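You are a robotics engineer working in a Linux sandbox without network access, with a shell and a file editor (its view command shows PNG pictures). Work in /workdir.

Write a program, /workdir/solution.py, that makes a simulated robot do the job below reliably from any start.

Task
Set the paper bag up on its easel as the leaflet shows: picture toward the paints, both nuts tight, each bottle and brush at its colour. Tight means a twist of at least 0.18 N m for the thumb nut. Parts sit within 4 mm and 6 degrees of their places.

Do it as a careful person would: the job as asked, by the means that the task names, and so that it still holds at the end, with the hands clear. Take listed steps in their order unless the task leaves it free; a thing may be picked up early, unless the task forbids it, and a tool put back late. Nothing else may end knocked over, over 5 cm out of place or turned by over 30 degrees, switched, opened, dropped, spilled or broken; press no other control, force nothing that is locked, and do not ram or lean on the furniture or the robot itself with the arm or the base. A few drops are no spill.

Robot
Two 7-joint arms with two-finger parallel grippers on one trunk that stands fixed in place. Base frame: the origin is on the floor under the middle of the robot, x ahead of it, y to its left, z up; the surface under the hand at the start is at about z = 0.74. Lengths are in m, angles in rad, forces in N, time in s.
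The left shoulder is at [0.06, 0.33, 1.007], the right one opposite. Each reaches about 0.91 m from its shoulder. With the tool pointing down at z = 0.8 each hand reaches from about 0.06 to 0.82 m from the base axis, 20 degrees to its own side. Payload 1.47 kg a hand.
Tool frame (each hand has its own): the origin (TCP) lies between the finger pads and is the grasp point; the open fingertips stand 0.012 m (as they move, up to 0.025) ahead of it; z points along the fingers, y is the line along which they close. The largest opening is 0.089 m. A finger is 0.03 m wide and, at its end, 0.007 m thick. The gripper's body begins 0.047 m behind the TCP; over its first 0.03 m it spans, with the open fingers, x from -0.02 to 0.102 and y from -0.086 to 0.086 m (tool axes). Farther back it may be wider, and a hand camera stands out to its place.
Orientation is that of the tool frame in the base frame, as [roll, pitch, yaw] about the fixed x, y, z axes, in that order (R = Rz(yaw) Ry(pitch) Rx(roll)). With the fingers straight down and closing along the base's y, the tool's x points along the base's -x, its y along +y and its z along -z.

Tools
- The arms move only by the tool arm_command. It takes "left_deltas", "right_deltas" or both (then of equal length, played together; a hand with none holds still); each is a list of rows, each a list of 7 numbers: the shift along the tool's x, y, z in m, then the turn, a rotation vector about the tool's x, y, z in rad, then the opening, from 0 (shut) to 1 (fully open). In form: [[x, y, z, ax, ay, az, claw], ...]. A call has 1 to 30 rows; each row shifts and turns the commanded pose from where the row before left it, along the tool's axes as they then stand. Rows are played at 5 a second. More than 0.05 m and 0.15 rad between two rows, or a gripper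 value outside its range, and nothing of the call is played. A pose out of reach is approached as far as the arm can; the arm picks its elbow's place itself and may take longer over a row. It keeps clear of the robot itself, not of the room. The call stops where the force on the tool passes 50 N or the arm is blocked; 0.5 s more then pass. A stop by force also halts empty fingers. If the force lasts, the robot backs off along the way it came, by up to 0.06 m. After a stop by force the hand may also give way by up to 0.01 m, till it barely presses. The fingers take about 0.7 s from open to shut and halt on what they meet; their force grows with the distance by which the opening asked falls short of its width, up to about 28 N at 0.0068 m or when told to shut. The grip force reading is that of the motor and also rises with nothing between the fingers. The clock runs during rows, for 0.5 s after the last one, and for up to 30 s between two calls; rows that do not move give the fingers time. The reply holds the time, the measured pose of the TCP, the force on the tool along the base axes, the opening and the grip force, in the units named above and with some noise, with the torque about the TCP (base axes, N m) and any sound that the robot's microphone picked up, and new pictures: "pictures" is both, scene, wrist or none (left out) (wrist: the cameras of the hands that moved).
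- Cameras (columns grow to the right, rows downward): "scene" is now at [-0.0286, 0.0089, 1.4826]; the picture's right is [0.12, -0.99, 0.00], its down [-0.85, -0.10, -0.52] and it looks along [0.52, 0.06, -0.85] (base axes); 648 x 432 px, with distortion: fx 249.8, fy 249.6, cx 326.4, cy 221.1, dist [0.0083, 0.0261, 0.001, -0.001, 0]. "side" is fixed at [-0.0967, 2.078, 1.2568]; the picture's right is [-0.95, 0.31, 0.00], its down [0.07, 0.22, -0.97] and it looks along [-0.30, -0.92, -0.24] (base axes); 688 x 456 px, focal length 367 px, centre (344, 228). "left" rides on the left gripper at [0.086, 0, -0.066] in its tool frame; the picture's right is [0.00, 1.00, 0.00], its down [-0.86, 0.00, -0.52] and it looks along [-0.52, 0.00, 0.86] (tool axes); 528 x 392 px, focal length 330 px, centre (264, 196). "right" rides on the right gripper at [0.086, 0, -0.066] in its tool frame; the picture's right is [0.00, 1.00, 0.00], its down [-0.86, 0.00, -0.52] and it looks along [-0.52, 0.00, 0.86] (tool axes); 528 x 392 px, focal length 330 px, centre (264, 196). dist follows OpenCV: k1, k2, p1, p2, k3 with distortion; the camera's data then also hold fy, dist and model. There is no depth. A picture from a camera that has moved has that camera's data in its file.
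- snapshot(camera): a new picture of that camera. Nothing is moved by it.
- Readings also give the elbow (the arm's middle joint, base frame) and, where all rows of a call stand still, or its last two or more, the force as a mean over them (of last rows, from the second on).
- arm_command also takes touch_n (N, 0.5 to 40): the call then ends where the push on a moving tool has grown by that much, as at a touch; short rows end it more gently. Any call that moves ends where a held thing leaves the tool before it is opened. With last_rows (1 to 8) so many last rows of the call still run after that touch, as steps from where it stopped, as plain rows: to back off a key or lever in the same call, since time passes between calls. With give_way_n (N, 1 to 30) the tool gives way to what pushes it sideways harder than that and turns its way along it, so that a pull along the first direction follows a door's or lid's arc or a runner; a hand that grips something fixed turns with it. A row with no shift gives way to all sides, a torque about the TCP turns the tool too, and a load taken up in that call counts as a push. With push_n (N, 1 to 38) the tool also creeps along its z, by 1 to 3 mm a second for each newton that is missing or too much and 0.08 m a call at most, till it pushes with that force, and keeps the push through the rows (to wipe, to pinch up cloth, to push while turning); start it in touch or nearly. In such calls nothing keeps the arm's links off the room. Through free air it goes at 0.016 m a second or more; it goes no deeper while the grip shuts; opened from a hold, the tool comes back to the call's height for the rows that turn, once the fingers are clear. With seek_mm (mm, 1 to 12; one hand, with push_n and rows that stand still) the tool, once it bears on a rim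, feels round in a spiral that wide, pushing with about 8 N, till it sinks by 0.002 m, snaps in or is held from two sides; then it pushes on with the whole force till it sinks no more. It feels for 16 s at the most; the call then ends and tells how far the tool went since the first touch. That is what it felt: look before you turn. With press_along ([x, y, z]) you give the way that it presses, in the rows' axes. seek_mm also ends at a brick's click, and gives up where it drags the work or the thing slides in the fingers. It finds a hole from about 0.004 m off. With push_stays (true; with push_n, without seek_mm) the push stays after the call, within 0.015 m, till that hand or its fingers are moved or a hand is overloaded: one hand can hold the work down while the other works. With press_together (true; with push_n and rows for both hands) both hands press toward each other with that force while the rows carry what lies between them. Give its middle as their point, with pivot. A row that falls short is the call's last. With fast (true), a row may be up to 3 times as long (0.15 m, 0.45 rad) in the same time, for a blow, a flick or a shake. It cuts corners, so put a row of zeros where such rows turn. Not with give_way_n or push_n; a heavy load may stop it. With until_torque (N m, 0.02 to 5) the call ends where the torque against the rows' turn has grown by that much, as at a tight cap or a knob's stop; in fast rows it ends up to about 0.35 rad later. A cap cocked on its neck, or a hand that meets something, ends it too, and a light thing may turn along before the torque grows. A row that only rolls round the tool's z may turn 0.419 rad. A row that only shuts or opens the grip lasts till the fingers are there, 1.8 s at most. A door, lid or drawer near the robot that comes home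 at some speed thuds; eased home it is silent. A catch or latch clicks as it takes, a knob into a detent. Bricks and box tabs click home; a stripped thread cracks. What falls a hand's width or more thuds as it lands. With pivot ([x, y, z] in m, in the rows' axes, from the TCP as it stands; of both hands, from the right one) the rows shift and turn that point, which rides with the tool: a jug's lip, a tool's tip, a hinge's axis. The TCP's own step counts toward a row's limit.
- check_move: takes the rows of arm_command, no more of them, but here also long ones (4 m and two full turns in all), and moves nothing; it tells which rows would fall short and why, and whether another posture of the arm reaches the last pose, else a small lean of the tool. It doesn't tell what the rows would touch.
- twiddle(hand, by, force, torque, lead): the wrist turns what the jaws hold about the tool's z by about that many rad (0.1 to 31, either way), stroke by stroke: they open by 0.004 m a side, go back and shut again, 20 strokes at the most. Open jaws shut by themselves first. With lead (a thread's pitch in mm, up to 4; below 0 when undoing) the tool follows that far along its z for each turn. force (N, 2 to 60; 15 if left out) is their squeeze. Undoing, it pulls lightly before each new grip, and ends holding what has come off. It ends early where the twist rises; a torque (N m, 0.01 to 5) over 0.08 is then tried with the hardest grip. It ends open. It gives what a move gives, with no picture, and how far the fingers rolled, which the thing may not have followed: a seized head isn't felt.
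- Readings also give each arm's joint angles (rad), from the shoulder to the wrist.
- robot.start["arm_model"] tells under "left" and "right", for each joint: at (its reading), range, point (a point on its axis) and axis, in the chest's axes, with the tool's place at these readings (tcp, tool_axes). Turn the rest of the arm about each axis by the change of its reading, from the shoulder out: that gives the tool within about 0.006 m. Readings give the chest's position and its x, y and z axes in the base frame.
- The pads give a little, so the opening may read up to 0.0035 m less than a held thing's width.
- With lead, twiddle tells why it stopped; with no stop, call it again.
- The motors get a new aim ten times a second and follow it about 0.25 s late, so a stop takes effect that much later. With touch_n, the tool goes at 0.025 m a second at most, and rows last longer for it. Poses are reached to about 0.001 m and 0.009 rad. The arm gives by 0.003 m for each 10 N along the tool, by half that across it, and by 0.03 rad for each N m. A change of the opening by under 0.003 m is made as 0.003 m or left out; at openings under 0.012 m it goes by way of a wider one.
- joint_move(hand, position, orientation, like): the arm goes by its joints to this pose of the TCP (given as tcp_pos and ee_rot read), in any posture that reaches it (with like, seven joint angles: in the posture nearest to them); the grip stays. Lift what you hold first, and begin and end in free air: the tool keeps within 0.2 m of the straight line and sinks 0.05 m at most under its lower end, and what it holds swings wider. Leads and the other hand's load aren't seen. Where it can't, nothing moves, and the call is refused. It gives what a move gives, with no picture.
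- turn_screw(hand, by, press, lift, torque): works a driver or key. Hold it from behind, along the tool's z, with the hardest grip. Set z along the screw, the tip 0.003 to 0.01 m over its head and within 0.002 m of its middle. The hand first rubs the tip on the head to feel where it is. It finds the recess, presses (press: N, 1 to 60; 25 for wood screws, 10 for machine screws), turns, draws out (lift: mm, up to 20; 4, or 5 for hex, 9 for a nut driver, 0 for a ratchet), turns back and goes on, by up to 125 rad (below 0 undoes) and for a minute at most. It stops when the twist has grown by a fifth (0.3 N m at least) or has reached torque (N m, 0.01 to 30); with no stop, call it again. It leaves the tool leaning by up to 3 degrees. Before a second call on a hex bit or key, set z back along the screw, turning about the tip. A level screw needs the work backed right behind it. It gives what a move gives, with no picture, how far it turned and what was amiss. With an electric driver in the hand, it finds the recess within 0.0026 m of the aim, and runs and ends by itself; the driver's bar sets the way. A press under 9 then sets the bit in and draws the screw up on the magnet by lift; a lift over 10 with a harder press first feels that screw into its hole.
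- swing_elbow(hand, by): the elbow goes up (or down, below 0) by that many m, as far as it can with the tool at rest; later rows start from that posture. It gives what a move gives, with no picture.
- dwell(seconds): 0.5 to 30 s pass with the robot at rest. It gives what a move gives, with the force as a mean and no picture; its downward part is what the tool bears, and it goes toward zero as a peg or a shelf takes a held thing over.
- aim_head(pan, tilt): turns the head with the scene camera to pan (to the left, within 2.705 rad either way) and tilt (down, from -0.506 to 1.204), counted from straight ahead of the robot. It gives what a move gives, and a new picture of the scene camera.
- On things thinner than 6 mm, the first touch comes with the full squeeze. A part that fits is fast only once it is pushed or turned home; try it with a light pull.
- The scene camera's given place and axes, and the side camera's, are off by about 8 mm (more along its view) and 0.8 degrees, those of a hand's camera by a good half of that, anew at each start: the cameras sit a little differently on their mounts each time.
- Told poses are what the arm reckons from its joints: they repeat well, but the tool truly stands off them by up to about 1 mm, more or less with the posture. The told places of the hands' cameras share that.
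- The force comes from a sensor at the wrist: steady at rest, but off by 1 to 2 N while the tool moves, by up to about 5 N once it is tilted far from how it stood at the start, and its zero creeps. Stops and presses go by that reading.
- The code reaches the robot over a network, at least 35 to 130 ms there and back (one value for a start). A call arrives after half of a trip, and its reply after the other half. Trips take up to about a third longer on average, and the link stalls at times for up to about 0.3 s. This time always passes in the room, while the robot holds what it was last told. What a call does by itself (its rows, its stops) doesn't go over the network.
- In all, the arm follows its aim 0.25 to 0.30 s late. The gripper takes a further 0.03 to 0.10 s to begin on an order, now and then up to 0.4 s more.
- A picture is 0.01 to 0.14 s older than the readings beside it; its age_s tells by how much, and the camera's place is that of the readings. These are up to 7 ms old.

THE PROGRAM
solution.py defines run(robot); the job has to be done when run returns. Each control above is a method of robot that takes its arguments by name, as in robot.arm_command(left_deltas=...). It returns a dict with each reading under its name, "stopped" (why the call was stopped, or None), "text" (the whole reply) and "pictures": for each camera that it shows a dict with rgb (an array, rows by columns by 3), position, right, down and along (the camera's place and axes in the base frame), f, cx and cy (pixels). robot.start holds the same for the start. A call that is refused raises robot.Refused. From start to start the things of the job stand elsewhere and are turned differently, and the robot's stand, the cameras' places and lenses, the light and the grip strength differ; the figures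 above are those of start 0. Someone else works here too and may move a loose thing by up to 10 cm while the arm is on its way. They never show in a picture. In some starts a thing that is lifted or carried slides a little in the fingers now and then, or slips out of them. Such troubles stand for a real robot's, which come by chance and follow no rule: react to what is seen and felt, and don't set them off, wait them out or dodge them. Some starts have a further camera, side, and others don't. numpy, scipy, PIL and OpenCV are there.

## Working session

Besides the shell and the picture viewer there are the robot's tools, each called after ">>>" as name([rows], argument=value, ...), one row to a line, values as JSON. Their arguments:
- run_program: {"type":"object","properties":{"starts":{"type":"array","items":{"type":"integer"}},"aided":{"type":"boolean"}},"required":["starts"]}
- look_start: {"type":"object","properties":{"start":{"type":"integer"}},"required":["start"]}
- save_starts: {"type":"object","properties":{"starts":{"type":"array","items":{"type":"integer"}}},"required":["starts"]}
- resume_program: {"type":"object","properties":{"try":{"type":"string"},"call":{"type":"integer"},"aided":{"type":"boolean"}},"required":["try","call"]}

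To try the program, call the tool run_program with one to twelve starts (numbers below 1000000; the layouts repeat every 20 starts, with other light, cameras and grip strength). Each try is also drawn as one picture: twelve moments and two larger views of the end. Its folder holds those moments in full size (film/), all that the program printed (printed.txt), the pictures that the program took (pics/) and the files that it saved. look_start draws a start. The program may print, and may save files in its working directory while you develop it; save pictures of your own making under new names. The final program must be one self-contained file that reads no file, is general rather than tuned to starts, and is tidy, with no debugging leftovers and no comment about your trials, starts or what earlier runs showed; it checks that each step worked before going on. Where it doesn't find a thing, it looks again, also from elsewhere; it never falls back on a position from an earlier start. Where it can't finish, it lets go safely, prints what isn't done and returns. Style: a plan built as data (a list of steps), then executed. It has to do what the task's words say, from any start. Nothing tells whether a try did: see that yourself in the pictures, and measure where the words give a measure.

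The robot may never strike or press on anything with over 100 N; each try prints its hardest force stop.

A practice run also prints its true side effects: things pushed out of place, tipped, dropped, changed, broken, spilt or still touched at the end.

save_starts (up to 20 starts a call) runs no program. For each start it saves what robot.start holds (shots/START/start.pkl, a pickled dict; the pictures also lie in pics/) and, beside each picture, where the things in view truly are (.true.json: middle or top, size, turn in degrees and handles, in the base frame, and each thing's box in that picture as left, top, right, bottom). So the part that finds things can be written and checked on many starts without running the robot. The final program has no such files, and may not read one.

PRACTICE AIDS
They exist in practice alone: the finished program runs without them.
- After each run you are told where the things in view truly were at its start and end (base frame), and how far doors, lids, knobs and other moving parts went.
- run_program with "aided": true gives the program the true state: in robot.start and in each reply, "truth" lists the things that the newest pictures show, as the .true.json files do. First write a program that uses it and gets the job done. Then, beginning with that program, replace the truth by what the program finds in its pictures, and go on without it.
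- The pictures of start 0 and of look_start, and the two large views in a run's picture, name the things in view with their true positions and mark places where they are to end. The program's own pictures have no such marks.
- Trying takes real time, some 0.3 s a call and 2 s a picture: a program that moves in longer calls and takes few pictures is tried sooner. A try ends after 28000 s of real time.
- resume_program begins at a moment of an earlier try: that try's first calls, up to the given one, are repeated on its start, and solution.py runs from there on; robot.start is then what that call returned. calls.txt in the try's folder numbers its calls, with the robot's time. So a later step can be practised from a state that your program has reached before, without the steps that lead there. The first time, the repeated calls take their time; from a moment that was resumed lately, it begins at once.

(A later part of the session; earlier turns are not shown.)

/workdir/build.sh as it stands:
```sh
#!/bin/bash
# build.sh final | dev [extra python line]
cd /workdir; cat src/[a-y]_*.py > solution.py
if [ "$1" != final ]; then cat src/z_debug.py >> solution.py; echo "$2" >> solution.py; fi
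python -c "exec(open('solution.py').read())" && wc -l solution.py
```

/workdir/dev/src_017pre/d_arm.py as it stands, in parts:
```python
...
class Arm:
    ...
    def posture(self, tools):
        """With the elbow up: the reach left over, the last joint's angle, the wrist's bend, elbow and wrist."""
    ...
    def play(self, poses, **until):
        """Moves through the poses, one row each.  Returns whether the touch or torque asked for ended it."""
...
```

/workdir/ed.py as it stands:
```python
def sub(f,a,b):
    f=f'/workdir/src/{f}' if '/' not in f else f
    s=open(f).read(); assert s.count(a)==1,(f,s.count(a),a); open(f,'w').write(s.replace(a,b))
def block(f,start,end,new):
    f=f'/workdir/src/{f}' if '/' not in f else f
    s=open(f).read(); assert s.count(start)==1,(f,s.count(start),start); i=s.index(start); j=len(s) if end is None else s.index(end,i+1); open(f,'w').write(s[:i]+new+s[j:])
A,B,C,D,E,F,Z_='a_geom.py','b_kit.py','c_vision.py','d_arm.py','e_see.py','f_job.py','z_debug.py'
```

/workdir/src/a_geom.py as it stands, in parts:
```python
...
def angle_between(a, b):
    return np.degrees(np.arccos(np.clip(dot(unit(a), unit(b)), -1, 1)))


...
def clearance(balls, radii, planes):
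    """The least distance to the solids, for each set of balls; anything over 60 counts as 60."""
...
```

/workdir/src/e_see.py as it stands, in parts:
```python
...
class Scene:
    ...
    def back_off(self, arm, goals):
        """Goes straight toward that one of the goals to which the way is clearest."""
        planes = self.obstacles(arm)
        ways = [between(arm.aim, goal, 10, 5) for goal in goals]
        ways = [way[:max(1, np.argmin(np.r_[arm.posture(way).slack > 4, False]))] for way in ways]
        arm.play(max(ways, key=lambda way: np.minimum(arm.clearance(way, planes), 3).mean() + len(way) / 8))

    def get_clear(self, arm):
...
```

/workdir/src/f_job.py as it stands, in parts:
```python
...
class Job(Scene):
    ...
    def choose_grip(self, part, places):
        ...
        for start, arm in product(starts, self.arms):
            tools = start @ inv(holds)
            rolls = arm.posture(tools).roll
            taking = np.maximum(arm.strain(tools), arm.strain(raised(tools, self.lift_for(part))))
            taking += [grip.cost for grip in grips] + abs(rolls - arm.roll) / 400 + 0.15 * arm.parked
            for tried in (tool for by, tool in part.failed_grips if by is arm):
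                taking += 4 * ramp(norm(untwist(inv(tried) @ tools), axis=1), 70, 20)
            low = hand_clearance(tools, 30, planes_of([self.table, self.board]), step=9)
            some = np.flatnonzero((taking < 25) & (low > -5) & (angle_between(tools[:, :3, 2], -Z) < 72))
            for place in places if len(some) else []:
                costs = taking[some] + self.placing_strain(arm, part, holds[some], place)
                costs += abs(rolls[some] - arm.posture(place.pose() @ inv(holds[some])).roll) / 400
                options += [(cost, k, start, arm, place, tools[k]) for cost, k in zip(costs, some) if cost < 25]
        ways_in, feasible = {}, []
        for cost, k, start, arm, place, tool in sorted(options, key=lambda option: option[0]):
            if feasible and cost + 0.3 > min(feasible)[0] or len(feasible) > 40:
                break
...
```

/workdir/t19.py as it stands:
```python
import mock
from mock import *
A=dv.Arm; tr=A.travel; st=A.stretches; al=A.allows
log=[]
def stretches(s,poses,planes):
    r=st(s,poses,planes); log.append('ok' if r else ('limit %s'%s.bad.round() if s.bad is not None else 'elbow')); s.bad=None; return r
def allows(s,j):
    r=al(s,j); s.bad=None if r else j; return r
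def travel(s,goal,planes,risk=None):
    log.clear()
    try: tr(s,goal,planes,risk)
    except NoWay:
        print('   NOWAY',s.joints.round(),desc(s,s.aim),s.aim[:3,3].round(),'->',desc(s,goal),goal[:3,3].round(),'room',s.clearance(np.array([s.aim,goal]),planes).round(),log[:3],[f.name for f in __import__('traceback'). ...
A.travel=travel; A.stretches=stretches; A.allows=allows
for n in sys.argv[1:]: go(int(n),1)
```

```bash
cd /workdir && cat > e1.py <<'EOF'
from ed import *
sub(F,"some = np.flatnonzero((taking < 25) & (low > -5) & (angle_between(tools[:, :3, 2], -Z) < 72))",
"some = np.flatnonzero((taking < 25) & (low > np.where(angle_between(tools[:, :3, 2], -Z) < 72, -5, 40)))")
sub(E,"""        ways = [way[:max(1, np.argmin(np.r_[arm.posture(way).slack > 4, False]))] for way in ways]
        arm.play(max(ways, key=lambda way: np.minimum(arm.clearance(way, planes), 3).mean() + len(way) / 8))
""","""        least = min(4, arm.posture(arm.aim).slack)
        ways = [way[:np.argmin(np.r_[arm.posture(way).slack > least, False])] for way in ways]
        arm.play(max(filter(len, ways), key=lambda way: np.minimum(arm.clearance(way, planes), 3).mean() + len(way) / 8, default=[]))
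""")
EOF
PYTHONPATH=. python e1.py; (timeout 500 python t19.py 7 8 13 2>&1 | uniq | grep -vE "watch|stroke" | head -75 | cut -c1-160) & (FLIP=180 timeout 500 python t19.py 1 12 2>&1 | uniq | grep -E "nut|start|Trying|Not|easel|NOWAY" | grep -v watch | head -50 | cut -c1-160 > /tmp/o2); wait; cat /tmp/o2
```

```text
  right upright: pick r tilt 40 cam [-0.  -0.8 -0.6] slack 37 roll 98 bend 49 at [ 0. 12. 96.] w 24 back [  0.   0. -85.] 12s
      place r tilt 40 cam [-0.  -0.8 -0.6] slack 59 roll 77 bend 68 final  1.0
  left upright: pick l tilt 20 cam [ 0.9 -0.   0.3] slack 200 roll 9 bend 33 at [  6.  -0. 158.] w 24 back [  0.   0. -67.] 13s
      place l tilt 20 cam [ 0.9 -0.   0.3] slack 48 roll 33 bend 57 final  0.1
  bag: pick l tilt 75 cam [ 0.   0.3 -1. ] slack 12 roll 68 bend 97 at [ -0.  -7. 199.] w 5 back [-74.   0. -20.] 14s
      place l tilt 75 cam [ 0.   0.3 -1. ] slack 11 roll 93 bend 78 final HIDDEN 0.9
  bar: pick l tilt 50 cam [ 0.1 -0.6  0.8] slack 170 roll -140 bend 65 at [ -0. -59.  13.] w 28 back [  0.   0. -55.] 16s
      place l tilt 50 cam [-0.  -0.6  0.8] slack 31 roll -91 bend 74 final  2.7
  left nut: pick r tilt 20 cam [0.  0.9 0.3] slack 218 roll -113 bend 40 at [-0. -0.  7.] w 27 back [  0.   0. -55.] 18s
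      place r tilt 20 cam [0.8 0.5 0.3] slack 34 roll -2 bend 61 final  0.8
  right nut: pick r tilt 10 cam [0.5 0.9 0.2] slack 226 roll -82 bend 32 at [-0. -0.  4.] w 27 back [ -0.  -0. -55.] 22s
      place r tilt 10 cam [0.9 0.5 0.2] slack 38 roll -14 bend 72 final  0.8
  red bottle: pick r tilt 10 cam [ 0.9 -0.5  0.2] slack 127 roll 32 bend 44 at [ 1. -1. 82.] w 25 back [ -0.   0. -55.] 27s
      place r tilt 10 cam [0.9 0.5 0.2] slack 63 roll 3 bend 56 final  0.5
  green bottle: pick r tilt 10 cam [-0.9  0.5 -0.2] slack 124 roll -135 bend 46 at [ 1. -1. 82.] w 25 back [ -0.   0. -55.] 32s
      place r tilt 10 cam [-0.9  0.5 -0.2] slack 69 roll -114 bend 61 final  0.6
  black brush: pick r tilt 20 cam [-0.5  0.8 -0.3] slack 72 roll -106 bend 53 at [ 2. -3. 91.] w 11.4 back [  0.   0. -70.] 35s
      place r tilt 20 cam [-0.8  0.5 -0.3] slack 136 roll -111 bend 48 final  0.2
  blue brush: pick r tilt 20 cam [0.5 0.8 0.3] slack 72 roll -74 bend 54 at [ 1.  1. 96.] w 11.4 back [ -0.  -0. -64.] 39s
      place r tilt 20 cam [0.5 0.8 0.3] slack 160 roll -62 bend 43 final  0.5
The easel is set up.
start 7 robot time 965 calls 432 cpu 41 swings 0 jm 14 j2 54 limits set() elbow y rel -339
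  right upright: pick l tilt 40 cam [-0.  -0.8 -0.6] slack 93 roll -48 bend 82 at [ 0. 12. 96.] w 24 back [  0.   0. -85.] 1s
      place l tilt 40 cam [ 0.   0.8 -0.6] slack 42 roll 96 bend 54 final  0.1
  left upright: pick l tilt 10 cam [ 1.  -0.   0.2] slack 203 roll 8 bend 46 at [  3.  -0. 157.] w 24 back [  0.   0. -68.] 2s
      place l tilt 10 cam [ 1.  -0.   0.2] slack 51 roll 30 bend 67 final  0.1
  bag: pick l tilt 60 cam [ 0.   0.5 -0.9] slack 58 roll 64 bend 86 at [ -0.  -5. 194.] w 5 back [  0.   0. -63.] 3s
      place l tilt 60 cam [ 0.   0.5 -0.9] slack 27 roll 99 bend 77 final HIDDEN 0.4
  bar: pick r tilt 10 cam [-0.   1.   0.2] slack 214 roll -69 bend 31 at [  0. -25.   5.] w 28 back [ -0.   0. -55.] 4s
      place r tilt 10 cam [0.  1.  0.2] slack 29 roll -72 bend 84 final  0.5
  left nut: pick r tilt 6 cam [ 1.  -0.  -0.1] slack 324 roll 5 bend 35 at [ 5.  0. 12.] w 27 back [  0.   0. -55.] 6s
      place r tilt 50 cam [-0.6  0.3 -0.8] slack 74 roll -84 bend 65 final  0.9
  right nut: pick r tilt 10 cam [0.  1.  0.2] slack 282 roll -122 bend 36 at [-0. -1.  4.] w 27 back [ -0.   0. -55.] 13s
      place r tilt 10 cam [0.5 0.9 0.2] slack 70 roll -46 bend 70 final  0.8
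  red bottle: pick r tilt 10 cam [0.5 0.9 0.2] slack 258 roll -79 bend 41 at [ 1.  1. 82.] w 25 back [ -0.  -0. -55.] 18s
      place r tilt 10 cam [0.9 0.5 0.2] slack 103 roll 6 bend 50 final  0.5
  green bottle: pick r tilt 10 cam [-0.9  0.5 -0.2] slack 205 roll -132 bend 39 at [ 1. -1. 82.] w 25 back [  0.   0. -55.] 24s
      place r tilt 10 cam [-0.9  0.5 -0.2] slack 110 roll -111 bend 57 final  0.6
  black brush: pick r tilt 10 cam [-0.5  0.9 -0.2] slack 101 roll -115 bend 53 at [ 1. -2. 90.] w 11.4 back [ -0.   0. -72.] 26s
      place r tilt 10 cam [-0.9  0.5 -0.2] slack 155 roll -119 bend 52 final  0.7
  blue brush: pick r tilt 10 cam [0.5 0.9 0.2] slack 101 roll -65 bend 53 at [ 1.  2. 90.] w 11.4 back [  0.   0. -72.] 30s
      place r tilt 10 cam [0.  1.  0.2] slack 156 roll -82 bend 55 final  1.5
The easel is set up.
start 8 robot time 909 calls 361 cpu 31 swings 2 jm 11 j2 56 limits set() elbow y rel -446
  right upright: pick l tilt 20 cam [ 0.9 -0.   0.3] slack 240 roll 17 bend 32 at [  6.  -0. 158.] w 24 back [  0.   0. -67.] 2s
      place l tilt 20 cam [ 0.9 -0.   0.3] slack 37 roll 42 bend 61 final  0.1
  left upright: pick l tilt 10 cam [ 1.  -0.   0.2] slack 205 roll 1 bend 46 at [  3.  -0. 157.] w 24 back [  0.   0. -68.] 2s
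      place l tilt 10 cam [ 1.  -0.   0.2] slack 72 roll 26 bend 64 final  0.1
  bag: pick l tilt 40 cam [ 0.   0.8 -0.6] slack 60 roll 69 bend 78 at [ -0.  -9. 154.] w 5 back [ -0.   0. -74.] 3s
      place l tilt 40 cam [ 0.   0.8 -0.6] slack 10 roll 108 bend 86 final HIDDEN 0.7
  bar: pick l tilt 20 cam [ 0.   0.9 -0.3] slack 270 roll 59 bend 38 at [ 0. 26.  6.] w 28 back [ -0.   0. -55.] 5s
      place l tilt 20 cam [ 0.   0.9 -0.3] slack 31 roll 107 bend 78 final  0.5
  left nut: pick l tilt 10 cam [ 0.9 -0.5  0.2] slack 120 roll 29 bend 36 at [-0.  0.  4.] w 27 back [ -0.  -0. -55.] 7s
      place l tilt 10 cam [ 1.  -0.   0.2] slack 59 roll 26 bend 69 final  0.8
  right nut: pick r tilt 10 cam [ 0.5  0.9 -0.2] slack 265 roll -49 bend 39 at [0. 0. 4.] w 27 back [  0.   0. -55.] 10s
      place r tilt 10 cam [-0.9  0.5 -0.2] slack 47 roll -122 bend 75 final  0.8
  red bottle: pick r tilt 10 cam [-0.9  0.5 -0.2] slack 206 roll -135 bend 34 at [ 2. -1. 50.] w 31.7 back [  0.   0. -65.] 16s
      place r tilt 10 cam [-1.   0.  -0.2] slack 69 roll -135 bend 55 final  0.4
  green bottle: pick r tilt 10 cam [-0.9  0.5 -0.2] slack 218 roll -123 bend 39 at [ 1. -1. 82.] w 25 back [  0.  -0. -55.] 19s
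      place r tilt 10 cam [-1.   0.  -0.2] slack 100 roll -140 bend 53 final  0.4
  black brush: pick r tilt 10 cam [-0.5  0.9 -0.2] slack 98 roll -110 bend 55 at [ 1. -2. 90.] w 11.4 back [ -0.   0. -72.] 20s
      place r tilt 10 cam [-0.9  0.5 -0.2] slack 131 roll -114 bend 55 final  0.7
  blue brush: pick r tilt 10 cam [-0.9  0.5 -0.2] slack 106 roll -135 bend 50 at [ 1. -0. 96.] w 11.4 back [  0.   0. -66.] 22s
      place r tilt 10 cam [-0.5 -0.9 -0.2] slack 163 roll 135 bend 49 final  0.5
The easel is set up.
start 13 robot time 857 calls 334 cpu 24 swings 0 jm 11 j2 56 limits set() elbow y rel -517
  left nut: pick r tilt 10 cam [-0.5  0.9 -0.2] slack 277 roll -95 bend 28 at [ 0. -0. 10.] w 27 back [  0.  -0. -55.] 33s
      nut put at tilt 100
  left nut: pick r tilt 10 cam [ 0.9 -0.5 -0.2] slack 244 roll 46 bend 41 at [ 7. -0. 15.] w 27 back [  0.   0. -55.] 35s
  right nut: pick r tilt 10 cam [ 0.5  0.9 -0.2] slack 298 roll -58 bend 35 at [ 0. -0. 10.] w 27 back [  0.   0. -55.] 48s
      nut put at tilt 100
  right nut: pick r tilt 10 cam [ 0.9 -0.5 -0.2] slack 244 roll 46 bend 41 at [ 7. -0. 15.] w 27 back [  0.   0. -55.] 50s
The easel is set up.
start 1 robot time 936 calls 363 cpu 71 swings 1 jm 9 j2 49 limits set() elbow y rel -265
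  left nut: pick l tilt 20 cam [-0.9  0.  -0.3] slack 247 roll -80 bend 30 at [-6.  0. 12.] w 27 back [  0.   0. -55.] 30s
      nut put at tilt 90
  left nut: pick l tilt 20 cam [ 0.5  0.8 -0.3] slack 323 roll 64 bend 32 at [ 5. -0. 15.] w 27 back [ -0.   0. -55.] 32s
  right nut: pick l tilt 20 cam [ 0.5  0.8 -0.3] slack 95 roll 107 bend 39 at [ 2. -0.  7.] w 27 back [ -0.   0. -55.] 50s
      nut put at tilt 100
  right nut: pick l tilt 20 cam [ 0.5  0.8 -0.3] slack 323 roll 64 bend 32 at [ 5. -0. 15.] w 27 back [ -0.   0. -55.] 52s
The easel is set up.
start 12 robot time 914 calls 364 cpu 63 swings 0 jm 14 j2 47 limits set() elbow y rel -531
```

```bash
cd /workdir && cp -r src dev/src_017 && ./build.sh dev ""
```

```text
2081 solution.py
```

>>> run_program(starts=[140,157,147,143,156,158,148,159], aided=true)

```text
start 140: the program ran to its end; ended at 1025 s after 537 calls; force stops 0; side effects: none; picture: runs/017_start140/film.png
truly, at the start (base frame, m): grooved upright middle [0.393, 0.371, 0.859], turned -90.0 degrees; grooved upright middle [0.393, 0.281, 0.859], turned -90.0 degrees; half painted gift bag middle [0.5, 0.326, 0.86], turned -90.0 degrees; slotted bar middle [0.303, 0.326, 0.754], turned -90.0 degrees; barn red craft bottle middle [0.373, -0.326, 0.799], turned -84.0 degrees; pine craft bottle middle [0.381, -0.129, 0.799], turned -117.0 degrees; black mop brush middle [0.498, -0.269, 0.828], turned -90.0 degrees; blue mop brush middle [0.498, -0.189, 0.828], turned -90.0 degrees; thumb nut middle [0.318, -0.212, 0.756], turned -132.0 degrees; thumb nut middle [0.229, -0.265, 0.753], turned 98.0 degrees; easel base middle [0.428, 0.046, 0.764], turned -90.0 degrees; easel work board middle [0.408, 0.046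, 0.755], turned -90.0 degrees; bag easel leaflet middle [0.743, -0.13, 0.873], turned -75.0 degrees
truly, at the end (base frame, m): grooved upright middle [0.463, 0.119, 0.865], turned -91.0 degrees; grooved upright middle [0.463, -0.028, 0.865], turned -92.0 degrees; half painted gift bag middle [0.463, 0.046, 0.886], turned -90.0 degrees; slotted bar middle [0.463, 0.046, 0.955], turned -89.0 degrees; barn red craft bottle middle [0.394, 0.145, 0.809], turned 10.0 degrees; pine craft bottle middle [0.394, 0.086, 0.809], turned -86.0 degrees; black mop brush middle [0.393, -0.009, 0.834], turned -59.0 degrees; blue mop brush middle [0.393, -0.059, 0.834], turned -120.0 degrees; thumb nut middle [0.463, 0.119, 0.967], turned -78.0 degrees; thumb nut middle [0.463, -0.028, 0.967], turned 179.0 degrees
The right nut does not show at its place.
The easel is set up.

start 157: the program ran to its end; ended at 805 s after 425 calls; force stops 0; side effects: none; picture: runs/017_start157/film.png
truly, at the start (base frame, m): grooved upright middle [0.443, 0.371, 0.859], turned -90.0 degrees; grooved upright middle [0.443, 0.281, 0.859], turned -90.0 degrees; half painted gift bag middle [0.55, 0.326, 0.86], turned -90.0 degrees; slotted bar middle [0.341, 0.312, 0.754], turned -48.0 degrees; barn red craft bottle middle [0.397, -0.284, 0.799], turned 116.0 degrees; pine craft bottle middle [0.428, -0.196, 0.799], turned -22.0 degrees; black mop brush middle [0.548, -0.269, 0.828], turned -90.0 degrees; blue mop brush middle [0.548, -0.189, 0.828], turned -90.0 degrees; thumb nut middle [0.298, -0.095, 0.756], turned 13.0 degrees; thumb nut middle [0.282, -0.232, 0.753], turned 91.0 degrees; easel base middle [0.478, 0.046, 0.764], turned -90.0 degrees;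 easel work board middle [0.458, 0.046, 0.755], turned -90.0 degrees; bag easel leaflet middle [0.81, -0.068, 0.873], turned -84.0 degrees
truly, at the end (base frame, m): grooved upright middle [0.513, 0.12, 0.865], turned -90.0 degrees; grooved upright middle [0.513, -0.027, 0.865], turned -90.0 degrees; half painted gift bag middle [0.389, 0.289, 0.77], turned -94.0 degrees; slotted bar middle [0.342, 0.337, 0.754], turned -49.0 degrees; barn red craft bottle middle [0.444, 0.146, 0.809], turned 140.0 degrees; pine craft bottle middle [0.443, 0.086, 0.809], turned 10.0 degrees; black mop brush middle [0.443, -0.009, 0.834], turned -29.0 degrees; blue mop brush middle [0.443, -0.059, 0.834], turned -89.0 degrees; thumb nut middle [0.298, -0.095, 0.756], turned 13.0 degrees; thumb nut middle [0.282, -0.232, 0.753], turned 91.0 degrees
Trying to slide the bag in: the bag slipped out of the fingers
Trying to slide the bag in: the bag slipped out of the fingers
Trying to slide the bag in: the fingers missed the bag
Trying to slide the bag in: the fingers missed the bag
Trying to slide the bag in: the bag is not where it was
Trying to slide the bag in: the bag is not where it was
Trying to slide the bag in: the bag cannot be gripped where it is
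Trying to slide the bag in: the bag cannot be gripped where it is
Trying to slide the bag in: the fingers missed the bag
Trying to slide the bag in: the fingers missed the bag
Not done: slide the bag in, lay the bar on, screw on the left nut, screw on the right nut.

start 147: the program ran to its end; ended at 1103 s after 633 calls; force stops 0; side effects: none; picture: runs/017_start147/film.png
truly, at the start (base frame, m): grooved upright middle [0.643, 0.271, 0.859], turned -90.0 degrees; grooved upright middle [0.643, 0.181, 0.859], turned -90.0 degrees; half painted gift bag middle [0.75, 0.226, 0.86], turned -90.0 degrees; slotted bar middle [0.586, 0.245, 0.754], turned 95.0 degrees; barn red craft bottle middle [0.69, -0.374, 0.799], turned 104.0 degrees; pine craft bottle middle [0.683, -0.244, 0.799], turned 110.0 degrees; black mop brush middle [0.748, -0.369, 0.828], turned -90.0 degrees; blue mop brush middle [0.748, -0.289, 0.828], turned -90.0 degrees; thumb nut middle [0.56, -0.248, 0.756], turned 152.0 degrees; thumb nut middle [0.573, -0.373, 0.756], turned 127.0 degrees; easel base middle [0.678, -0.054, 0.764], turned -90.0 degrees; easel work board middle [0.658, -0.054, 0.755], turned -90.0 degrees
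truly, at the end (base frame, m): grooved upright middle [0.713, 0.02, 0.865], turned -92.0 degrees; grooved upright middle [0.713, -0.127, 0.865], turned -92.0 degrees; half painted gift bag middle [0.713, -0.053, 0.886], turned -89.0 degrees; slotted bar middle [0.714, -0.054, 0.955], turned 90.0 degrees; barn red craft bottle middle [0.643, 0.046, 0.809], turned 164.0 degrees; pine craft bottle middle [0.644, -0.013, 0.809], turned 109.0 degrees; black mop brush middle [0.643, -0.108, 0.834], turned -61.0 degrees; blue mop brush middle [0.643, -0.159, 0.834], turned -89.0 degrees; thumb nut middle [0.713, 0.02, 0.967], turned 90.0 degrees; thumb nut middle [0.713, -0.127, 0.967], turned 93.0 degrees
The easel is set up.

start 143: the program ran to its end; ended at 1040 s after 543 calls; force stops 0; side effects: none; picture: runs/017_start143/film.png
truly, at the start (base frame, m): grooved upright middle [0.493, 0.371, 0.859], turned -90.0 degrees; grooved upright middle [0.493, 0.281, 0.859], turned -90.0 degrees; half painted gift bag middle [0.6, 0.326, 0.86], turned -90.0 degrees; slotted bar middle [0.648, 0.346, 0.754], turned 91.0 degrees; barn red craft bottle middle [0.457, -0.239, 0.799], turned -141.0 degrees; pine craft bottle middle [0.462, -0.176, 0.799], turned -66.0 degrees; black mop brush middle [0.598, -0.269, 0.828], turned -90.0 degrees; blue mop brush middle [0.598, -0.189, 0.828], turned -90.0 degrees; thumb nut middle [0.336, -0.216, 0.752], turned -159.0 degrees; thumb nut middle [0.378, -0.322, 0.756], turned -4.0 degrees; easel base middle [0.528, 0.046, 0.764], turned -90.0 degrees; easel work board middle [0.508, 0.046, 0.755], turned -90.0 degrees; bag easel leaflet middle [0.819, -0.102, 0.873], turned -80.0 degrees
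truly, at the end (base frame, m): grooved upright middle [0.563, 0.12, 0.865], turned -91.0 degrees; grooved upright middle [0.563, -0.027, 0.865], turned -92.0 degrees; half painted gift bag middle [0.563, 0.047, 0.886], turned -90.0 degrees; slotted bar middle [0.564, 0.046, 0.955], turned 90.0 degrees; barn red craft bottle middle [0.493, 0.146, 0.809], turned 158.0 degrees; pine craft bottle middle [0.494, 0.087, 0.809], turned -36.0 degrees; black mop brush middle [0.492, -0.009, 0.834], turned -59.0 degrees; blue mop brush middle [0.493, -0.059, 0.834], turned -59.0 degrees; thumb nut middle [0.563, -0.027, 0.967], turned -81.0 degrees; thumb nut middle [0.563, 0.12, 0.967], turned -166.0 degrees
The easel is set up.

start 156: the program did not end by itself; ended at 74 s after 55 calls; force stops 0; side effects: none; picture: runs/017_start156/film.png
truly, at the start (base frame, m): grooved upright middle [0.493, 0.321, 0.859], turned -90.0 degrees; grooved upright middle [0.493, 0.231, 0.859], turned -90.0 degrees; half painted gift bag middle [0.6, 0.276, 0.86], turned -90.0 degrees; slotted bar middle [0.403, 0.276, 0.754], turned -90.0 degrees; barn red craft bottle middle [0.484, -0.267, 0.799], turned 159.0 degrees; pine craft bottle middle [0.475, -0.197, 0.799], turned 61.0 degrees; black mop brush middle [0.598, -0.319, 0.828], turned -90.0 degrees; blue mop brush middle [0.598, -0.239, 0.828], turned -90.0 degrees; thumb nut middle [0.421, -0.203, 0.756], turned -143.0 degrees; thumb nut middle [0.336, -0.361, 0.752], turned -105.0 degrees; easel base middle [0.528, -0.004, 0.764], turned -90.0 degrees; easel work board middle [0.508, -0.004, 0.755], turned -90.0 degrees; bag easel leaflet middle [0.787, -0.151, 0.873], turned -90.0 degrees
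truly, at the end (base frame, m): grooved upright middle [0.493, 0.321, 0.859], turned -90.0 degrees; grooved upright middle [0.493, 0.231, 0.859], turned -90.0 degrees; half painted gift bag middle [0.6, 0.276, 0.86], turned -90.0 degrees; slotted bar middle [0.403, 0.276, 0.754], turned -90.0 degrees; barn red craft bottle middle [0.484, -0.267, 0.799], turned 159.0 degrees; pine craft bottle middle [0.475, -0.197, 0.799], turned 61.0 degrees; black mop brush middle [0.598, -0.319, 0.828], turned -90.0 degrees; blue mop brush middle [0.598, -0.239, 0.828], turned -90.0 degrees; thumb nut middle [0.421, -0.203, 0.756], turned -143.0 degrees; thumb nut middle [0.336, -0.361, 0.752], turned -105.0 degrees; easel base middle [0.528, -0.004, 0.764], turned -90.0 degrees; easel work board middle [0.508, -0.004, 0.755], turned -90.0 degrees; bag easel leaflet middle [0.787, -0.151, 0.873], turned -90.0 degrees

start 158: the program ran to its end; ended at 1106 s after 577 calls; force stops 0; side effects: none; picture: runs/017_start158/film.png
truly, at the start (base frame, m): grooved upright middle [0.543, 0.421, 0.859], turned -90.0 degrees; grooved upright middle [0.543, 0.331, 0.859], turned -90.0 degrees; half painted gift bag middle [0.65, 0.376, 0.86], turned -90.0 degrees; slotted bar middle [0.453, 0.376, 0.754], turned -90.0 degrees; barn red craft bottle middle [0.604, -0.378, 0.756], turned 0.0 degrees; pine craft bottle middle [0.515, -0.138, 0.799], turned 25.0 degrees; black mop brush middle [0.648, -0.219, 0.828], turned -90.0 degrees; blue mop brush middle [0.648, -0.139, 0.828], turned -90.0 degrees; thumb nut middle [0.4, -0.198, 0.756], turned 72.0 degrees; thumb nut middle [0.488, -0.284, 0.756], turned 6.0 degrees; easel base middle [0.578, 0.096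, 0.764], turned -90.0 degrees; easel work board middle [0.558, 0.096, 0.755], turned -90.0 degrees
truly, at the end (base frame, m): grooved upright middle [0.613, 0.169, 0.865], turned -92.0 degrees; grooved upright middle [0.613, 0.023, 0.865], turned -91.0 degrees; half painted gift bag middle [0.613, 0.097, 0.886], turned -90.0 degrees; slotted bar middle [0.614, 0.097, 0.955], turned -90.0 degrees; barn red craft bottle middle [0.544, 0.197, 0.809], turned 100.0 degrees; pine craft bottle middle [0.544, 0.136, 0.809], turned 55.0 degrees; black mop brush middle [0.543, 0.041, 0.834], turned -33.0 degrees; blue mop brush middle [0.543, -0.009, 0.834], turned -59.0 degrees; thumb nut middle [0.613, 0.169, 0.967], turned 125.0 degrees; thumb nut middle [0.613, 0.024, 0.967], turned -41.0 degrees
Trying to lay the bar on: the bar slipped out of the fingers
Trying to lay the bar on: the bar slipped out of the fingers
The right nut does not show at its place.
The easel is set up.

start 148: the program ran to its end; ended at 1506 s after 751 calls; force stops 0; side effects: none; picture: runs/017_start148/film.png
truly, at the start (base frame, m): grooved upright middle [0.593, 0.271, 0.859], turned -90.0 degrees; grooved upright middle [0.593, 0.181, 0.859], turned -90.0 degrees; half painted gift bag middle [0.7, 0.226, 0.86], turned -90.0 degrees; slotted bar middle [0.478, 0.03, 0.754], turned -88.0 degrees; barn red craft bottle middle [0.531, -0.375, 0.799], turned -116.0 degrees; pine craft bottle middle [0.6, -0.248, 0.799], turned 108.0 degrees; black mop brush middle [0.698, -0.369, 0.828], turned -90.0 degrees; blue mop brush middle [0.698, -0.289, 0.828], turned -90.0 degrees; thumb nut middle [0.436, -0.288, 0.752], turned 86.0 degrees; thumb nut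 middle [0.472, -0.441, 0.756], turned 141.0 degrees; easel work board middle [0.608, -0.054, 0.755], turned -90.0 degrees; easel base middle [0.628, -0.054, 0.764], turned -90.0 degrees
truly, at the end (base frame, m): grooved upright middle [0.663, 0.02, 0.865], turned -91.0 degrees; grooved upright middle [0.663, -0.127, 0.865], turned 88.0 degrees; half painted gift bag middle [0.663, -0.053, 0.886], turned -89.0 degrees; slotted bar middle [0.663, -0.053, 0.955], turned -89.0 degrees; barn red craft bottle middle [0.593, 0.047, 0.809], turned -146.0 degrees; pine craft bottle middle [0.593, -0.013, 0.809], turned 106.0 degrees; black mop brush middle [0.534, -0.197, 0.755], turned -143.0 degrees; blue mop brush middle [0.698, -0.289, 0.828], turned -90.0 degrees; thumb nut middle [0.663, -0.126, 0.967], turned -47.0 degrees; thumb nut middle [0.663, 0.02, 0.967], turned 129.0 degrees
, in look_twice
    views.append(self.look(arm, point, distance, along))
                 ~~~~~~~~~^^^^^^^^^^^^^^^^^^^^^^^^^^^^^
  File "solution.py", line 1156, in look
    self.go_to_best(arm, tools, costs, planes, lambda tool: entry(blinds, (tool @ LENS)[:3, 3], target[None])[0] > 1)
    ~~~~~~~~~~~~~~~^^^^^^^^^^^^^^^^^^^^^^^^^^^^^^^^^^^^^^^^^^^^^^^^^^^^^^^^^^^^^^^^^^^^^^^^^^^^^^^^^^^^^^^^^^^^^^^^^^
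  File "solution.py", line 1137, in go_to_best
    return arm.travel(pose, planes)
           ~~~~~~~~~~^^^^^^^^^^^^^^
  File "solution.py", line 1018, in travel
    return self.follow(pieces, planes)
           ~~~~~~~~~~~^^^^^^^^^^^^^^^^
  File "solution.py", line 1022, in follow
    self.play(pieces[0])
    ~~~~~~~~~^^^^^^^^^^^
  File "solution.py", line 2057, in play
    if _L.t > TIME_CAP: raise RuntimeError('time cap')
                        ^^^^^^^^^^^^^^^^^^^^^^^^^^^^^^
RuntimeError: time cap
Traceback (most recent call last):
  File "solution.py", line 2076, in run
    try: _run(_Robot(robot))
         ~~~~^^^^^^^^^^^^^^^
  File "solution.py", line 1945, in run
    each.action(job, *each.arguments)
    ~~~~~~~~~~~^^^^^^^^^^^^^^^^^^^^^^
  File "solution.py", line 1770, in install
    self.find(part)
    ~~~~~~~~~^^^^^^
  File "solution.py", line 2011, in g
    try: r = f(job, *a, **k)
             ~^^^^^^^^^^^^^^
  File "solution.py", line 1396, in find
    views += self.look_twice(carry(self.board.pose, (*spot, 20))[0], distance, aside)
             ~~~~~~~~~~~~~~~^^^^^^^^^^^^^^^^^^^^^^^^^^^^^^^^^^^^^^^^^^^^^^^^^^^^^^^^^
  File "solution.py", line 1382, in look_twice
    views.append(self.look(arm, point, distance, along))
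                 ~~~~~~~~~^^^^^^^^^^^^^^^^^^^^^^^^^^^^^
  File "solution.py", line 1156, in look
    self.go_to_best(arm, tools, costs, planes, lambda tool: entry(blinds, (tool @ LENS)[:3, 3], target[None])[0] > 1)
    ~~~~~~~~~~~~~~~^^^^^^^^^^^^^^^^^^^^^^^^^^^^^^^^^^^^^^^^^^^^^^^^^^^^^^^^^^^^^^^^^^^^^^^^^^^^^^^^^^^^^^^^^^^^^^^^^^
  File "solution.py", line 1137, in go_to_best
    return arm.travel(pose, planes)
           ~~~~~~~~~~^^^^^^^^^^^^^^
  File "solution.py", line 1018, in travel
    return self.follow(pieces, planes)
           ~~~~~~~~~~~^^^^^^^^^^^^^^^^
  File "solution.py", line 1022, in follow
    self.play(pieces[0])
    ~~~~~~~~~^^^^^^^^^^^
  File "solution.py", line 2057, in play
    if _L.t > TIME_CAP: raise RuntimeError('time cap')
                        ^^^^^^^^^^^^^^^^^^^^^^^^^^^^^^
RuntimeError: time cap

start 159: the program ran to its end; ended at 1178 s after 562 calls; force stops 0; side effects: none; picture: runs/017_start159/film.png
truly, at the start (base frame, m): grooved upright middle [0.593, 0.321, 0.859], turned -90.0 degrees; grooved upright middle [0.593, 0.231, 0.859], turned -90.0 degrees; half painted gift bag middle [0.7, 0.276, 0.86], turned -90.0 degrees; slotted bar middle [0.529, 0.302, 0.754], turned 77.0 degrees; barn red craft bottle middle [0.535, -0.371, 0.799], turned 66.0 degrees; pine craft bottle middle [0.634, -0.201, 0.799], turned -64.0 degrees; black mop brush middle [0.698, -0.319, 0.828], turned -90.0 degrees; blue mop brush middle [0.698, -0.239, 0.828], turned -90.0 degrees; thumb nut middle [0.478, -0.167, 0.756], turned -31.0 degrees; thumb nut middle [0.454, -0.292, 0.756], turned 145.0 degrees; easel work board middle [0.608, -0.004, 0.755], turned -90.0 degrees; easel base middle [0.628, -0.004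, 0.764], turned -90.0 degrees
truly, at the end (base frame, m): grooved upright middle [0.663, 0.069, 0.865], turned -91.0 degrees; grooved upright middle [0.663, -0.078, 0.865], turned -92.0 degrees; half painted gift bag middle [0.663, -0.004, 0.886], turned -89.0 degrees; slotted bar middle [0.664, -0.004, 0.955], turned -90.0 degrees; barn red craft bottle middle [0.594, 0.096, 0.809], turned 126.0 degrees; pine craft bottle middle [0.594, 0.036, 0.809], turned -34.0 degrees; black mop brush middle [0.593, -0.059, 0.834], turned -61.0 degrees; blue mop brush middle [0.593, -0.11, 0.834], turned -58.0 degrees; thumb nut middle [0.663, -0.078, 0.967], turned 35.0 degrees; thumb nut middle [0.663, 0.069, 0.967], turned -103.0 degrees
Trying to lay the bar on: the bar slipped out of the fingers
The easel is set up.
```

```bash
cd /workdir; ls runs/017_start156; cat runs/017_start156/printed.txt; tail -5 runs/017_start156/calls.txt; cut -c1-170 runs/017_start156/dbg.txt | tail -20; free -m; cat /sys/fs/cgroup/memory.max /sys/fs/cgroup/memory.events 2>/dev/null
```

```text
calls.txt
dbg.txt
film
film.png
pics
printed.txt
solution.py
51 69.3 s snapshot
52 70.9 s joint_move
53 71.0 s check_move
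54 73.7 s arm_command
55 73.7 s snapshot
[   0.0 #1]  find_easel -> [530.5  -1.5 749.    0.    0.    0. ] cpu 1.0
[  40.5 #30]  survey -> base [528.08  -3.52 749.     0.     0.     0.23] mount [-2.32 -1.09 -1.44  0.13  0.57  0.14] cpu 3.3
[  73.7 #55]  survey -> base [527.7   -3.77 748.99   0.     0.     0.23] mount [  0.16  -0.29 -14.82   0.22   0.41   0.  ] cpu 2.3
[  73.7 #55]   search -> right upright  [-34.  234.6   4.1  -0.3   0.1  -0. ] err [-0.1  0.2  0.1] true tilt 0 yaw -90.0 cpu 1.4
[  73.7 #55]   search -> left upright  [-33.8 325.3   4.2  -0.   -0.   -0.2] err [-0.4  0.5  0.2] true tilt 0 yaw -90.0 cpu 1.0
[  73.7 #55]   search -> bag  [ 71.  280.3   4.2  -0.1   1.1  -0.1] err [-0.4  1.   0.2] true tilt 1 yaw -90.0 cpu 1.0
[  73.7 #55]   search -> black brush  [  68.6 -314.8    4.    -0.     0.1   -0.2] err [-0.4  0.7 -0. ] true tilt 0 yaw -90.0 cpu 1.0
[  73.7 #55]   search -> blue brush  [  68.7 -234.9    4.1   -0.1    0.1   -0.2] err [-0.6  0.7  0. ] true tilt 0 yaw -90.0 cpu 1.1
               total        used        free      shared  buff/cache   available
Mem:            3984         350        3447          13         412        3633
Swap:              0           0           0
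```

```bash
cd /workdir && grep -vE "steer|sink|gauge|measure_held" runs/017_start157/dbg.txt | cut -c1-190 | sed -n '25,130p'
```

```text
[ 161.0 #96]  pick -> opening 24.0 cpu 0.8
[ 161.0 #96]  lower_into left upright left tilt 0 cam [ 1.  0. -0.] slack 189 roll 25 bend 60 final True at [35.  73.5 10.   0.  -0.  -0. ]
[ 173.8 #104]   watch -> right tilt 18 cam [ 0.  -1.  -0.3] slack 264 roll 128 bend 30 cpu 0.4
[ 189.7 #119]  confirm -> True left upright cpu 1.7
[ 189.7 #119]  choose_grip -> True bag final True cpu 0.0
[ 189.7 #119]  pick bag left tilt 10 cam [-0.   1.  -0.2] slack 195 roll 81 bend 60 at [ -0.  -2. 151.]
[ 201.0 #124]   resight -> True bag [32] [ 70.2 280.7   4.2   0.2   1.4  -0.4] err [-0.4  1.4  0.1] true tilt 1 yaw -90.0 cpu 0.8
[ 210.3 #129]  pick -> opening 4.8 cpu 0.9
[ 210.3 #129]  lower_into bag left tilt 10 cam [-0.   1.  -0.2] slack 173 roll 114 bend 57 final True at [35.09  0.08 30.   -0.    0.    0.01]
[ 214.1 #131]      stop: stopped in row 15 (left hand): the held thing left the tool; the commanded pose is now the measured one [0.7 1.1 0.3] [-0.14  0.09  0.  ]
[ 214.1 #131]      TEXT heard: thud
[ 214.1 #131]   !! lower_into the bag slipped out of the fingers
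[ 217.4 #133]  find bag
[ 223.9 #139]   search -> bag [33, 34] [ 23.6 279.1  32.2  -1.  -95.3  -0.8] err [-0.  -1.   0.3] true tilt 96 yaw -91.0 cpu 8.5
[ 238.0 #145]   search -> bag [33, 34, 35, 36] [ 23.6 280.1  32.8  -0.7 -95.7  -1. ] err [ 0.1 -0.2  0.2] true tilt 96 yaw -91.0 cpu 17.0
[ 238.0 #145]  choose_grip -> False bag final True cpu 0.0
[ 238.0 #145]  choose_grip -> True bag final False cpu 0.1
[ 238.0 #145]  pick bag right tilt 6 cam [ 1.  -0.   0.1] slack 29 roll 74 bend 61 at [ -1.   0. 188.]
[ 263.4 #151]   resight -> True bag [37] [ 23.5 280.2  32.8  -0.8 -95.7  -1.1] err [-0.   0.2  0.2] true tilt 96 yaw -91.0 cpu 0.7
[ 271.4 #156]      stop: stopped in row 3 (right hand): the held thing left the tool; the commanded pose is now the measured one [-0.2  0.7 -0.8] [-0.09 -0.02  0.  ]
[ 271.4 #156]   !! pick the bag slipped out of the fingers
[ 277.0 #159]  find bag
[ 291.6 #170]   search -> bag [38, 39] [ 24.4 279.1  34.1  -1.2 -96.   -1.3] err [0.3 0.7 0.7] true tilt 96 yaw -92.0 cpu 8.3
[ 306.8 #176]   search -> bag [38, 39, 40, 41] [ 24.4 278.7  33.4  -1.6 -95.8  -1.2] err [0.2 0.5 0.5] true tilt 96 yaw -92.0 cpu 17.1
[ 306.8 #176]  choose_grip -> False bag final True cpu 0.0
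[ 306.8 #176]  choose_grip -> True bag final False cpu 0.1
[ 306.8 #176]  pick bag right tilt 6 cam [ 1.  -0.   0.1] slack 25 roll 74 bend 63 at [ -1.   0. 188.]
[ 337.1 #185]   resight -> True bag [42] [ 24.1 279.   33.2  -1.6 -95.7  -1.4] err [-0.1  1.   0.5] true tilt 96 yaw -92.0 cpu 0.7
[ 346.8 #191]   !! pick the fingers missed the bag
[ 346.8 #191]  choose_grip -> False bag final True cpu 0.0
[ 346.8 #191]  choose_grip -> True bag final False cpu 0.0
[ 346.8 #191]  pick bag right tilt 6 cam [-1.   0.  -0.1] slack 25 roll -105 bend 63 at [ -1.   0. 188.]
[ 352.5 #194]   resight -> True bag [43] [ 19.9 283.8  33.1  -0.1 -95.6   0.2] err [0.3 1.1 0.5] true tilt 96 yaw -90.0 cpu 0.6
[ 361.8 #200]   !! pick the fingers missed the bag
[ 361.8 #200]  choose_grip -> False bag final True cpu 0.0
[ 361.8 #200]  choose_grip -> True bag final False cpu 0.0
[ 361.8 #200]  pick bag right tilt 6 cam [-1.  -0.  -0.1] slack 28 roll -107 bend 62 at [ -1.   0. 188.]
[ 364.6 #204]   resight -> False bag [44] [ 19.2 283.9  33.1  -0.  -95.6   0.2] err [ 2.3 41.1  1.5] true tilt 98 yaw -94.0 cpu 0.7
[ 364.6 #204]   !! pick the bag is not where it was
[ 368.4 #205]  choose_grip -> True red bottle final True cpu 0.8
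[ 368.4 #205]  pick red bottle right tilt 10 cam [-0.9  0.5 -0.2] slack 403 roll -131 bend 34 at [ 1. -1. 82.]
[ 374.8 #208]   resight -> True red bottle [45] [ -88.6 -330.1    0.1   -0.     0.    -0.6] err [ 0.   0.4 -0. ] true tilt 0 yaw 116.0 cpu 0.8
[ 383.2 #213]  pick -> opening 24.9 cpu 1.0
[ 383.2 #213]  lower_into red bottle right tilt 10 cam [-1.  -0.  -0.2] slack 130 roll -121 bend 49 final True at [-35. 100.  10.   0.   0.  30.]
[ 392.4 #217]   watch -> left tilt 0 cam [-0.9  0.5 -0. ] slack 214 roll 109 bend 90 cpu 1.9
[ 408.8 #229]  confirm -> True red bottle cpu 0.9
[ 411.3 #230]  choose_grip -> True green bottle final True cpu 0.4
[ 411.3 #230]  pick green bottle right tilt 10 cam [-0.9  0.5 -0.2] slack 347 roll -116 bend 35 at [ 1. -1. 82.]
[ 414.2 #233]   resight -> True green bottle [49] [ -52.9 -241.4    0.1    0.     0.    -0.4] err [-0.3  0.6 -0. ] true tilt 0 yaw -22.0 cpu 0.8
[ 422.9 #238]  pick -> opening 24.4 cpu 0.9
[ 422.9 #238]  lower_into green bottle right tilt 10 cam [-1.  -0.  -0.2] slack 179 roll -123 bend 44 final True at [-35.  40.  10.   0.   0.  30.]
[ 428.1 #240]   watch -> left tilt 0 cam [-0.9  0.5 -0. ] slack 214 roll 109 bend 90 cpu 1.5
[ 443.6 #252]  confirm -> True green bottle cpu 1.0
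[ 443.6 #252]  choose_grip -> True black brush final True cpu 0.5
[ 443.6 #252]  pick black brush right tilt 0 cam [0.5 0.9 0. ] slack 217 roll -53 bend 49 at [ 0.  0. 96.]
[ 450.8 #255]   resight -> True black brush [53] [  67.4 -314.5    4.     0.     0.    -0.4] err [ 0.5  1.1 -0.1] true tilt 0 yaw -90.0 cpu 0.6
[ 459.8 #260]  pick -> opening 10.3 cpu 0.7
[ 459.8 #260]  lower_into black brush right tilt 0 cam [-0.5  0.9 -0. ] slack 208 roll -80 bend 51 final True at [-35. -55.  10.  -0.  -0.  60.]
[ 478.8 #269]   watch -> left tilt 36 cam [-0.4 -0.9 -0.3] slack 294 roll -17 bend 42 cpu 0.2
[ 494.4 #284]  confirm -> True black brush cpu 1.6
[ 494.4 #284]  choose_grip -> True blue brush final True cpu 0.4
[ 494.4 #284]  pick blue brush right tilt 0 cam [0.5 0.9 0. ] slack 203 roll -44 bend 50 at [ 0.  0. 96.]
[ 507.3 #289]   resight -> True blue brush [61] [  69.8 -235.1    4.     0.     0.    -0.3] err [0.5 1.1 0. ] true tilt 0 yaw -90.0 cpu 0.6
[ 516.4 #294]  pick -> opening 10.3 cpu 1.1
[ 516.4 #294]  lower_into blue brush right tilt 0 cam [ 0.5  0.9 -0. ] slack 237 roll -25 bend 49 final True at [ -35. -105.   10.    0.    0.    0.]
[ 531.4 #301]   watch -> left tilt 18 cam [-1.  -0.  -0.3] slack 352 roll -128 bend 29 cpu 0.2
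[ 547.1 #316]  confirm -> True blue brush cpu 1.6
[ 547.1 #316]  inspect 
[ 560.0 #324]  find bag
[ 584.4 #335]   search -> bag [71, 72] [ 16.3 234.4  37.3  -3.5 -97.9  -3.7] err [-0.   0.   1.4] true tilt 98 yaw -94.0 cpu 8.3
[ 599.1 #341]   search -> bag [71, 72, 73, 74] [ 36.4   0.   30.1   0.4  -0.9 178.4] err [ 128.7 -242.6  116. ] true tilt 98 yaw -94.0 cpu 1.0
[ 599.1 #341]  choose_grip -> True bag final False cpu 0.1
[ 599.1 #341]  pick bag left tilt 9 cam [-0.  -1.   0.2] slack 167 roll -67 bend 58 at [  0.   2. 151.]
[ 602.7 #344]   resight -> False bag [75] [ 37.4   0.4  30.1   0.4  -0.9 178.4] err [ 128.7 -242.6  116. ] true tilt 98 yaw -94.0 cpu 0.8
[ 602.7 #344]   !! pick the bag is not where it was
[ 605.1 #345]  find bag
[ 608.7 #351]   search -> bag [76, 77] [-284.8 -226.4   28.1  -82.7  -59.8  -46.3] err [-203.3 -365.9   -8.1] true tilt 98 yaw -94.0 cpu 9.6
[ 630.2 #360]   search -> bag [76, 77, 78, 79] not found cpu 17.3
[ 659.8 #368]   search -> bag  [ 15.8 235.2  37.3  -0.4 -97.9  -5.9] err [-3.  -0.8  1.7] true tilt 98 yaw -94.0 cpu 18.4
[ 686.7 #374]   search -> bag [80, 81, 82, 83] [ 18.  235.8  36.8  -3.3 -97.8  -3.7] err [-0.7  0.3  1.1] true tilt 98 yaw -94.0 cpu 15.7
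[ 686.7 #374]  choose_grip -> False bag final False cpu 0.0
[ 686.7 #374]  choose_grip -> False bag final True cpu 0.0
[ 704.5 #375]  find bag
[ 710.6 #381]   search -> bag [84, 85] [ 16.1 234.6  37.7  -3.3 -98.1  -3.9] err [-0.5 -0.1  1.5] true tilt 98 yaw -94.0 cpu 9.4
[ 727.2 #387]   search -> bag [84, 85, 86, 87] [ 16.3 234.9  36.7  -3.3 -97.8  -3.8] err [-0.3  0.3  1.1] true tilt 98 yaw -94.0 cpu 17.2
[ 727.2 #387]  choose_grip -> False bag final False cpu 0.0
[ 727.2 #387]  choose_grip -> False bag final True cpu 0.0
[ 746.5 #388]  find bag
[ 751.6 #394]   search -> bag [88, 89] [ 15.8 235.   37.5  -3.6 -98.   -3.6] err [-0.9  0.3  1.5] true tilt 98 yaw -94.0 cpu 8.6
[ 767.4 #401]   search -> bag [88, 89, 90, 91] [ 35.4  -0.   30.1   0.   -1.4 176.8] err [ 126.7 -243.5  116. ] true tilt 98 yaw -94.0 cpu 1.1
[ 767.4 #401]  choose_grip -> True bag final False cpu 0.0
[ 767.4 #401]  pick bag left tilt 9 cam [ 0.   1.  -0.2] slack 167 roll 112 bend 59 at [  0.   2. 151.]
[ 778.1 #407]   resight -> True bag [92] [ 37.4   0.1  30.1   0.1  -1.4 178.1] err [ 127.3 -243.6  116. ] true tilt 98 yaw -94.0 cpu 0.8
[ 788.2 #413]   !! pick the fingers missed the bag
[ 788.2 #413]  choose_grip -> True bag final False cpu 0.1
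[ 788.2 #413]  pick bag left tilt 9 cam [ 0.   1.  -0.2] slack 179 roll 110 bend 58 at [  0. -28. 151.]
[ 790.3 #416]   resight -> True bag [93] [ 37.5  -0.5  30.1   0.1  -1.8 178.1] err [ 127.1 -244.4  116.1] true tilt 98 yaw -94.0 cpu 0.8
[ 800.4 #422]   !! pick the fingers missed the bag
[ 800.4 #422]  finish 
[ 805.1 #425]  end; cpu 334
```

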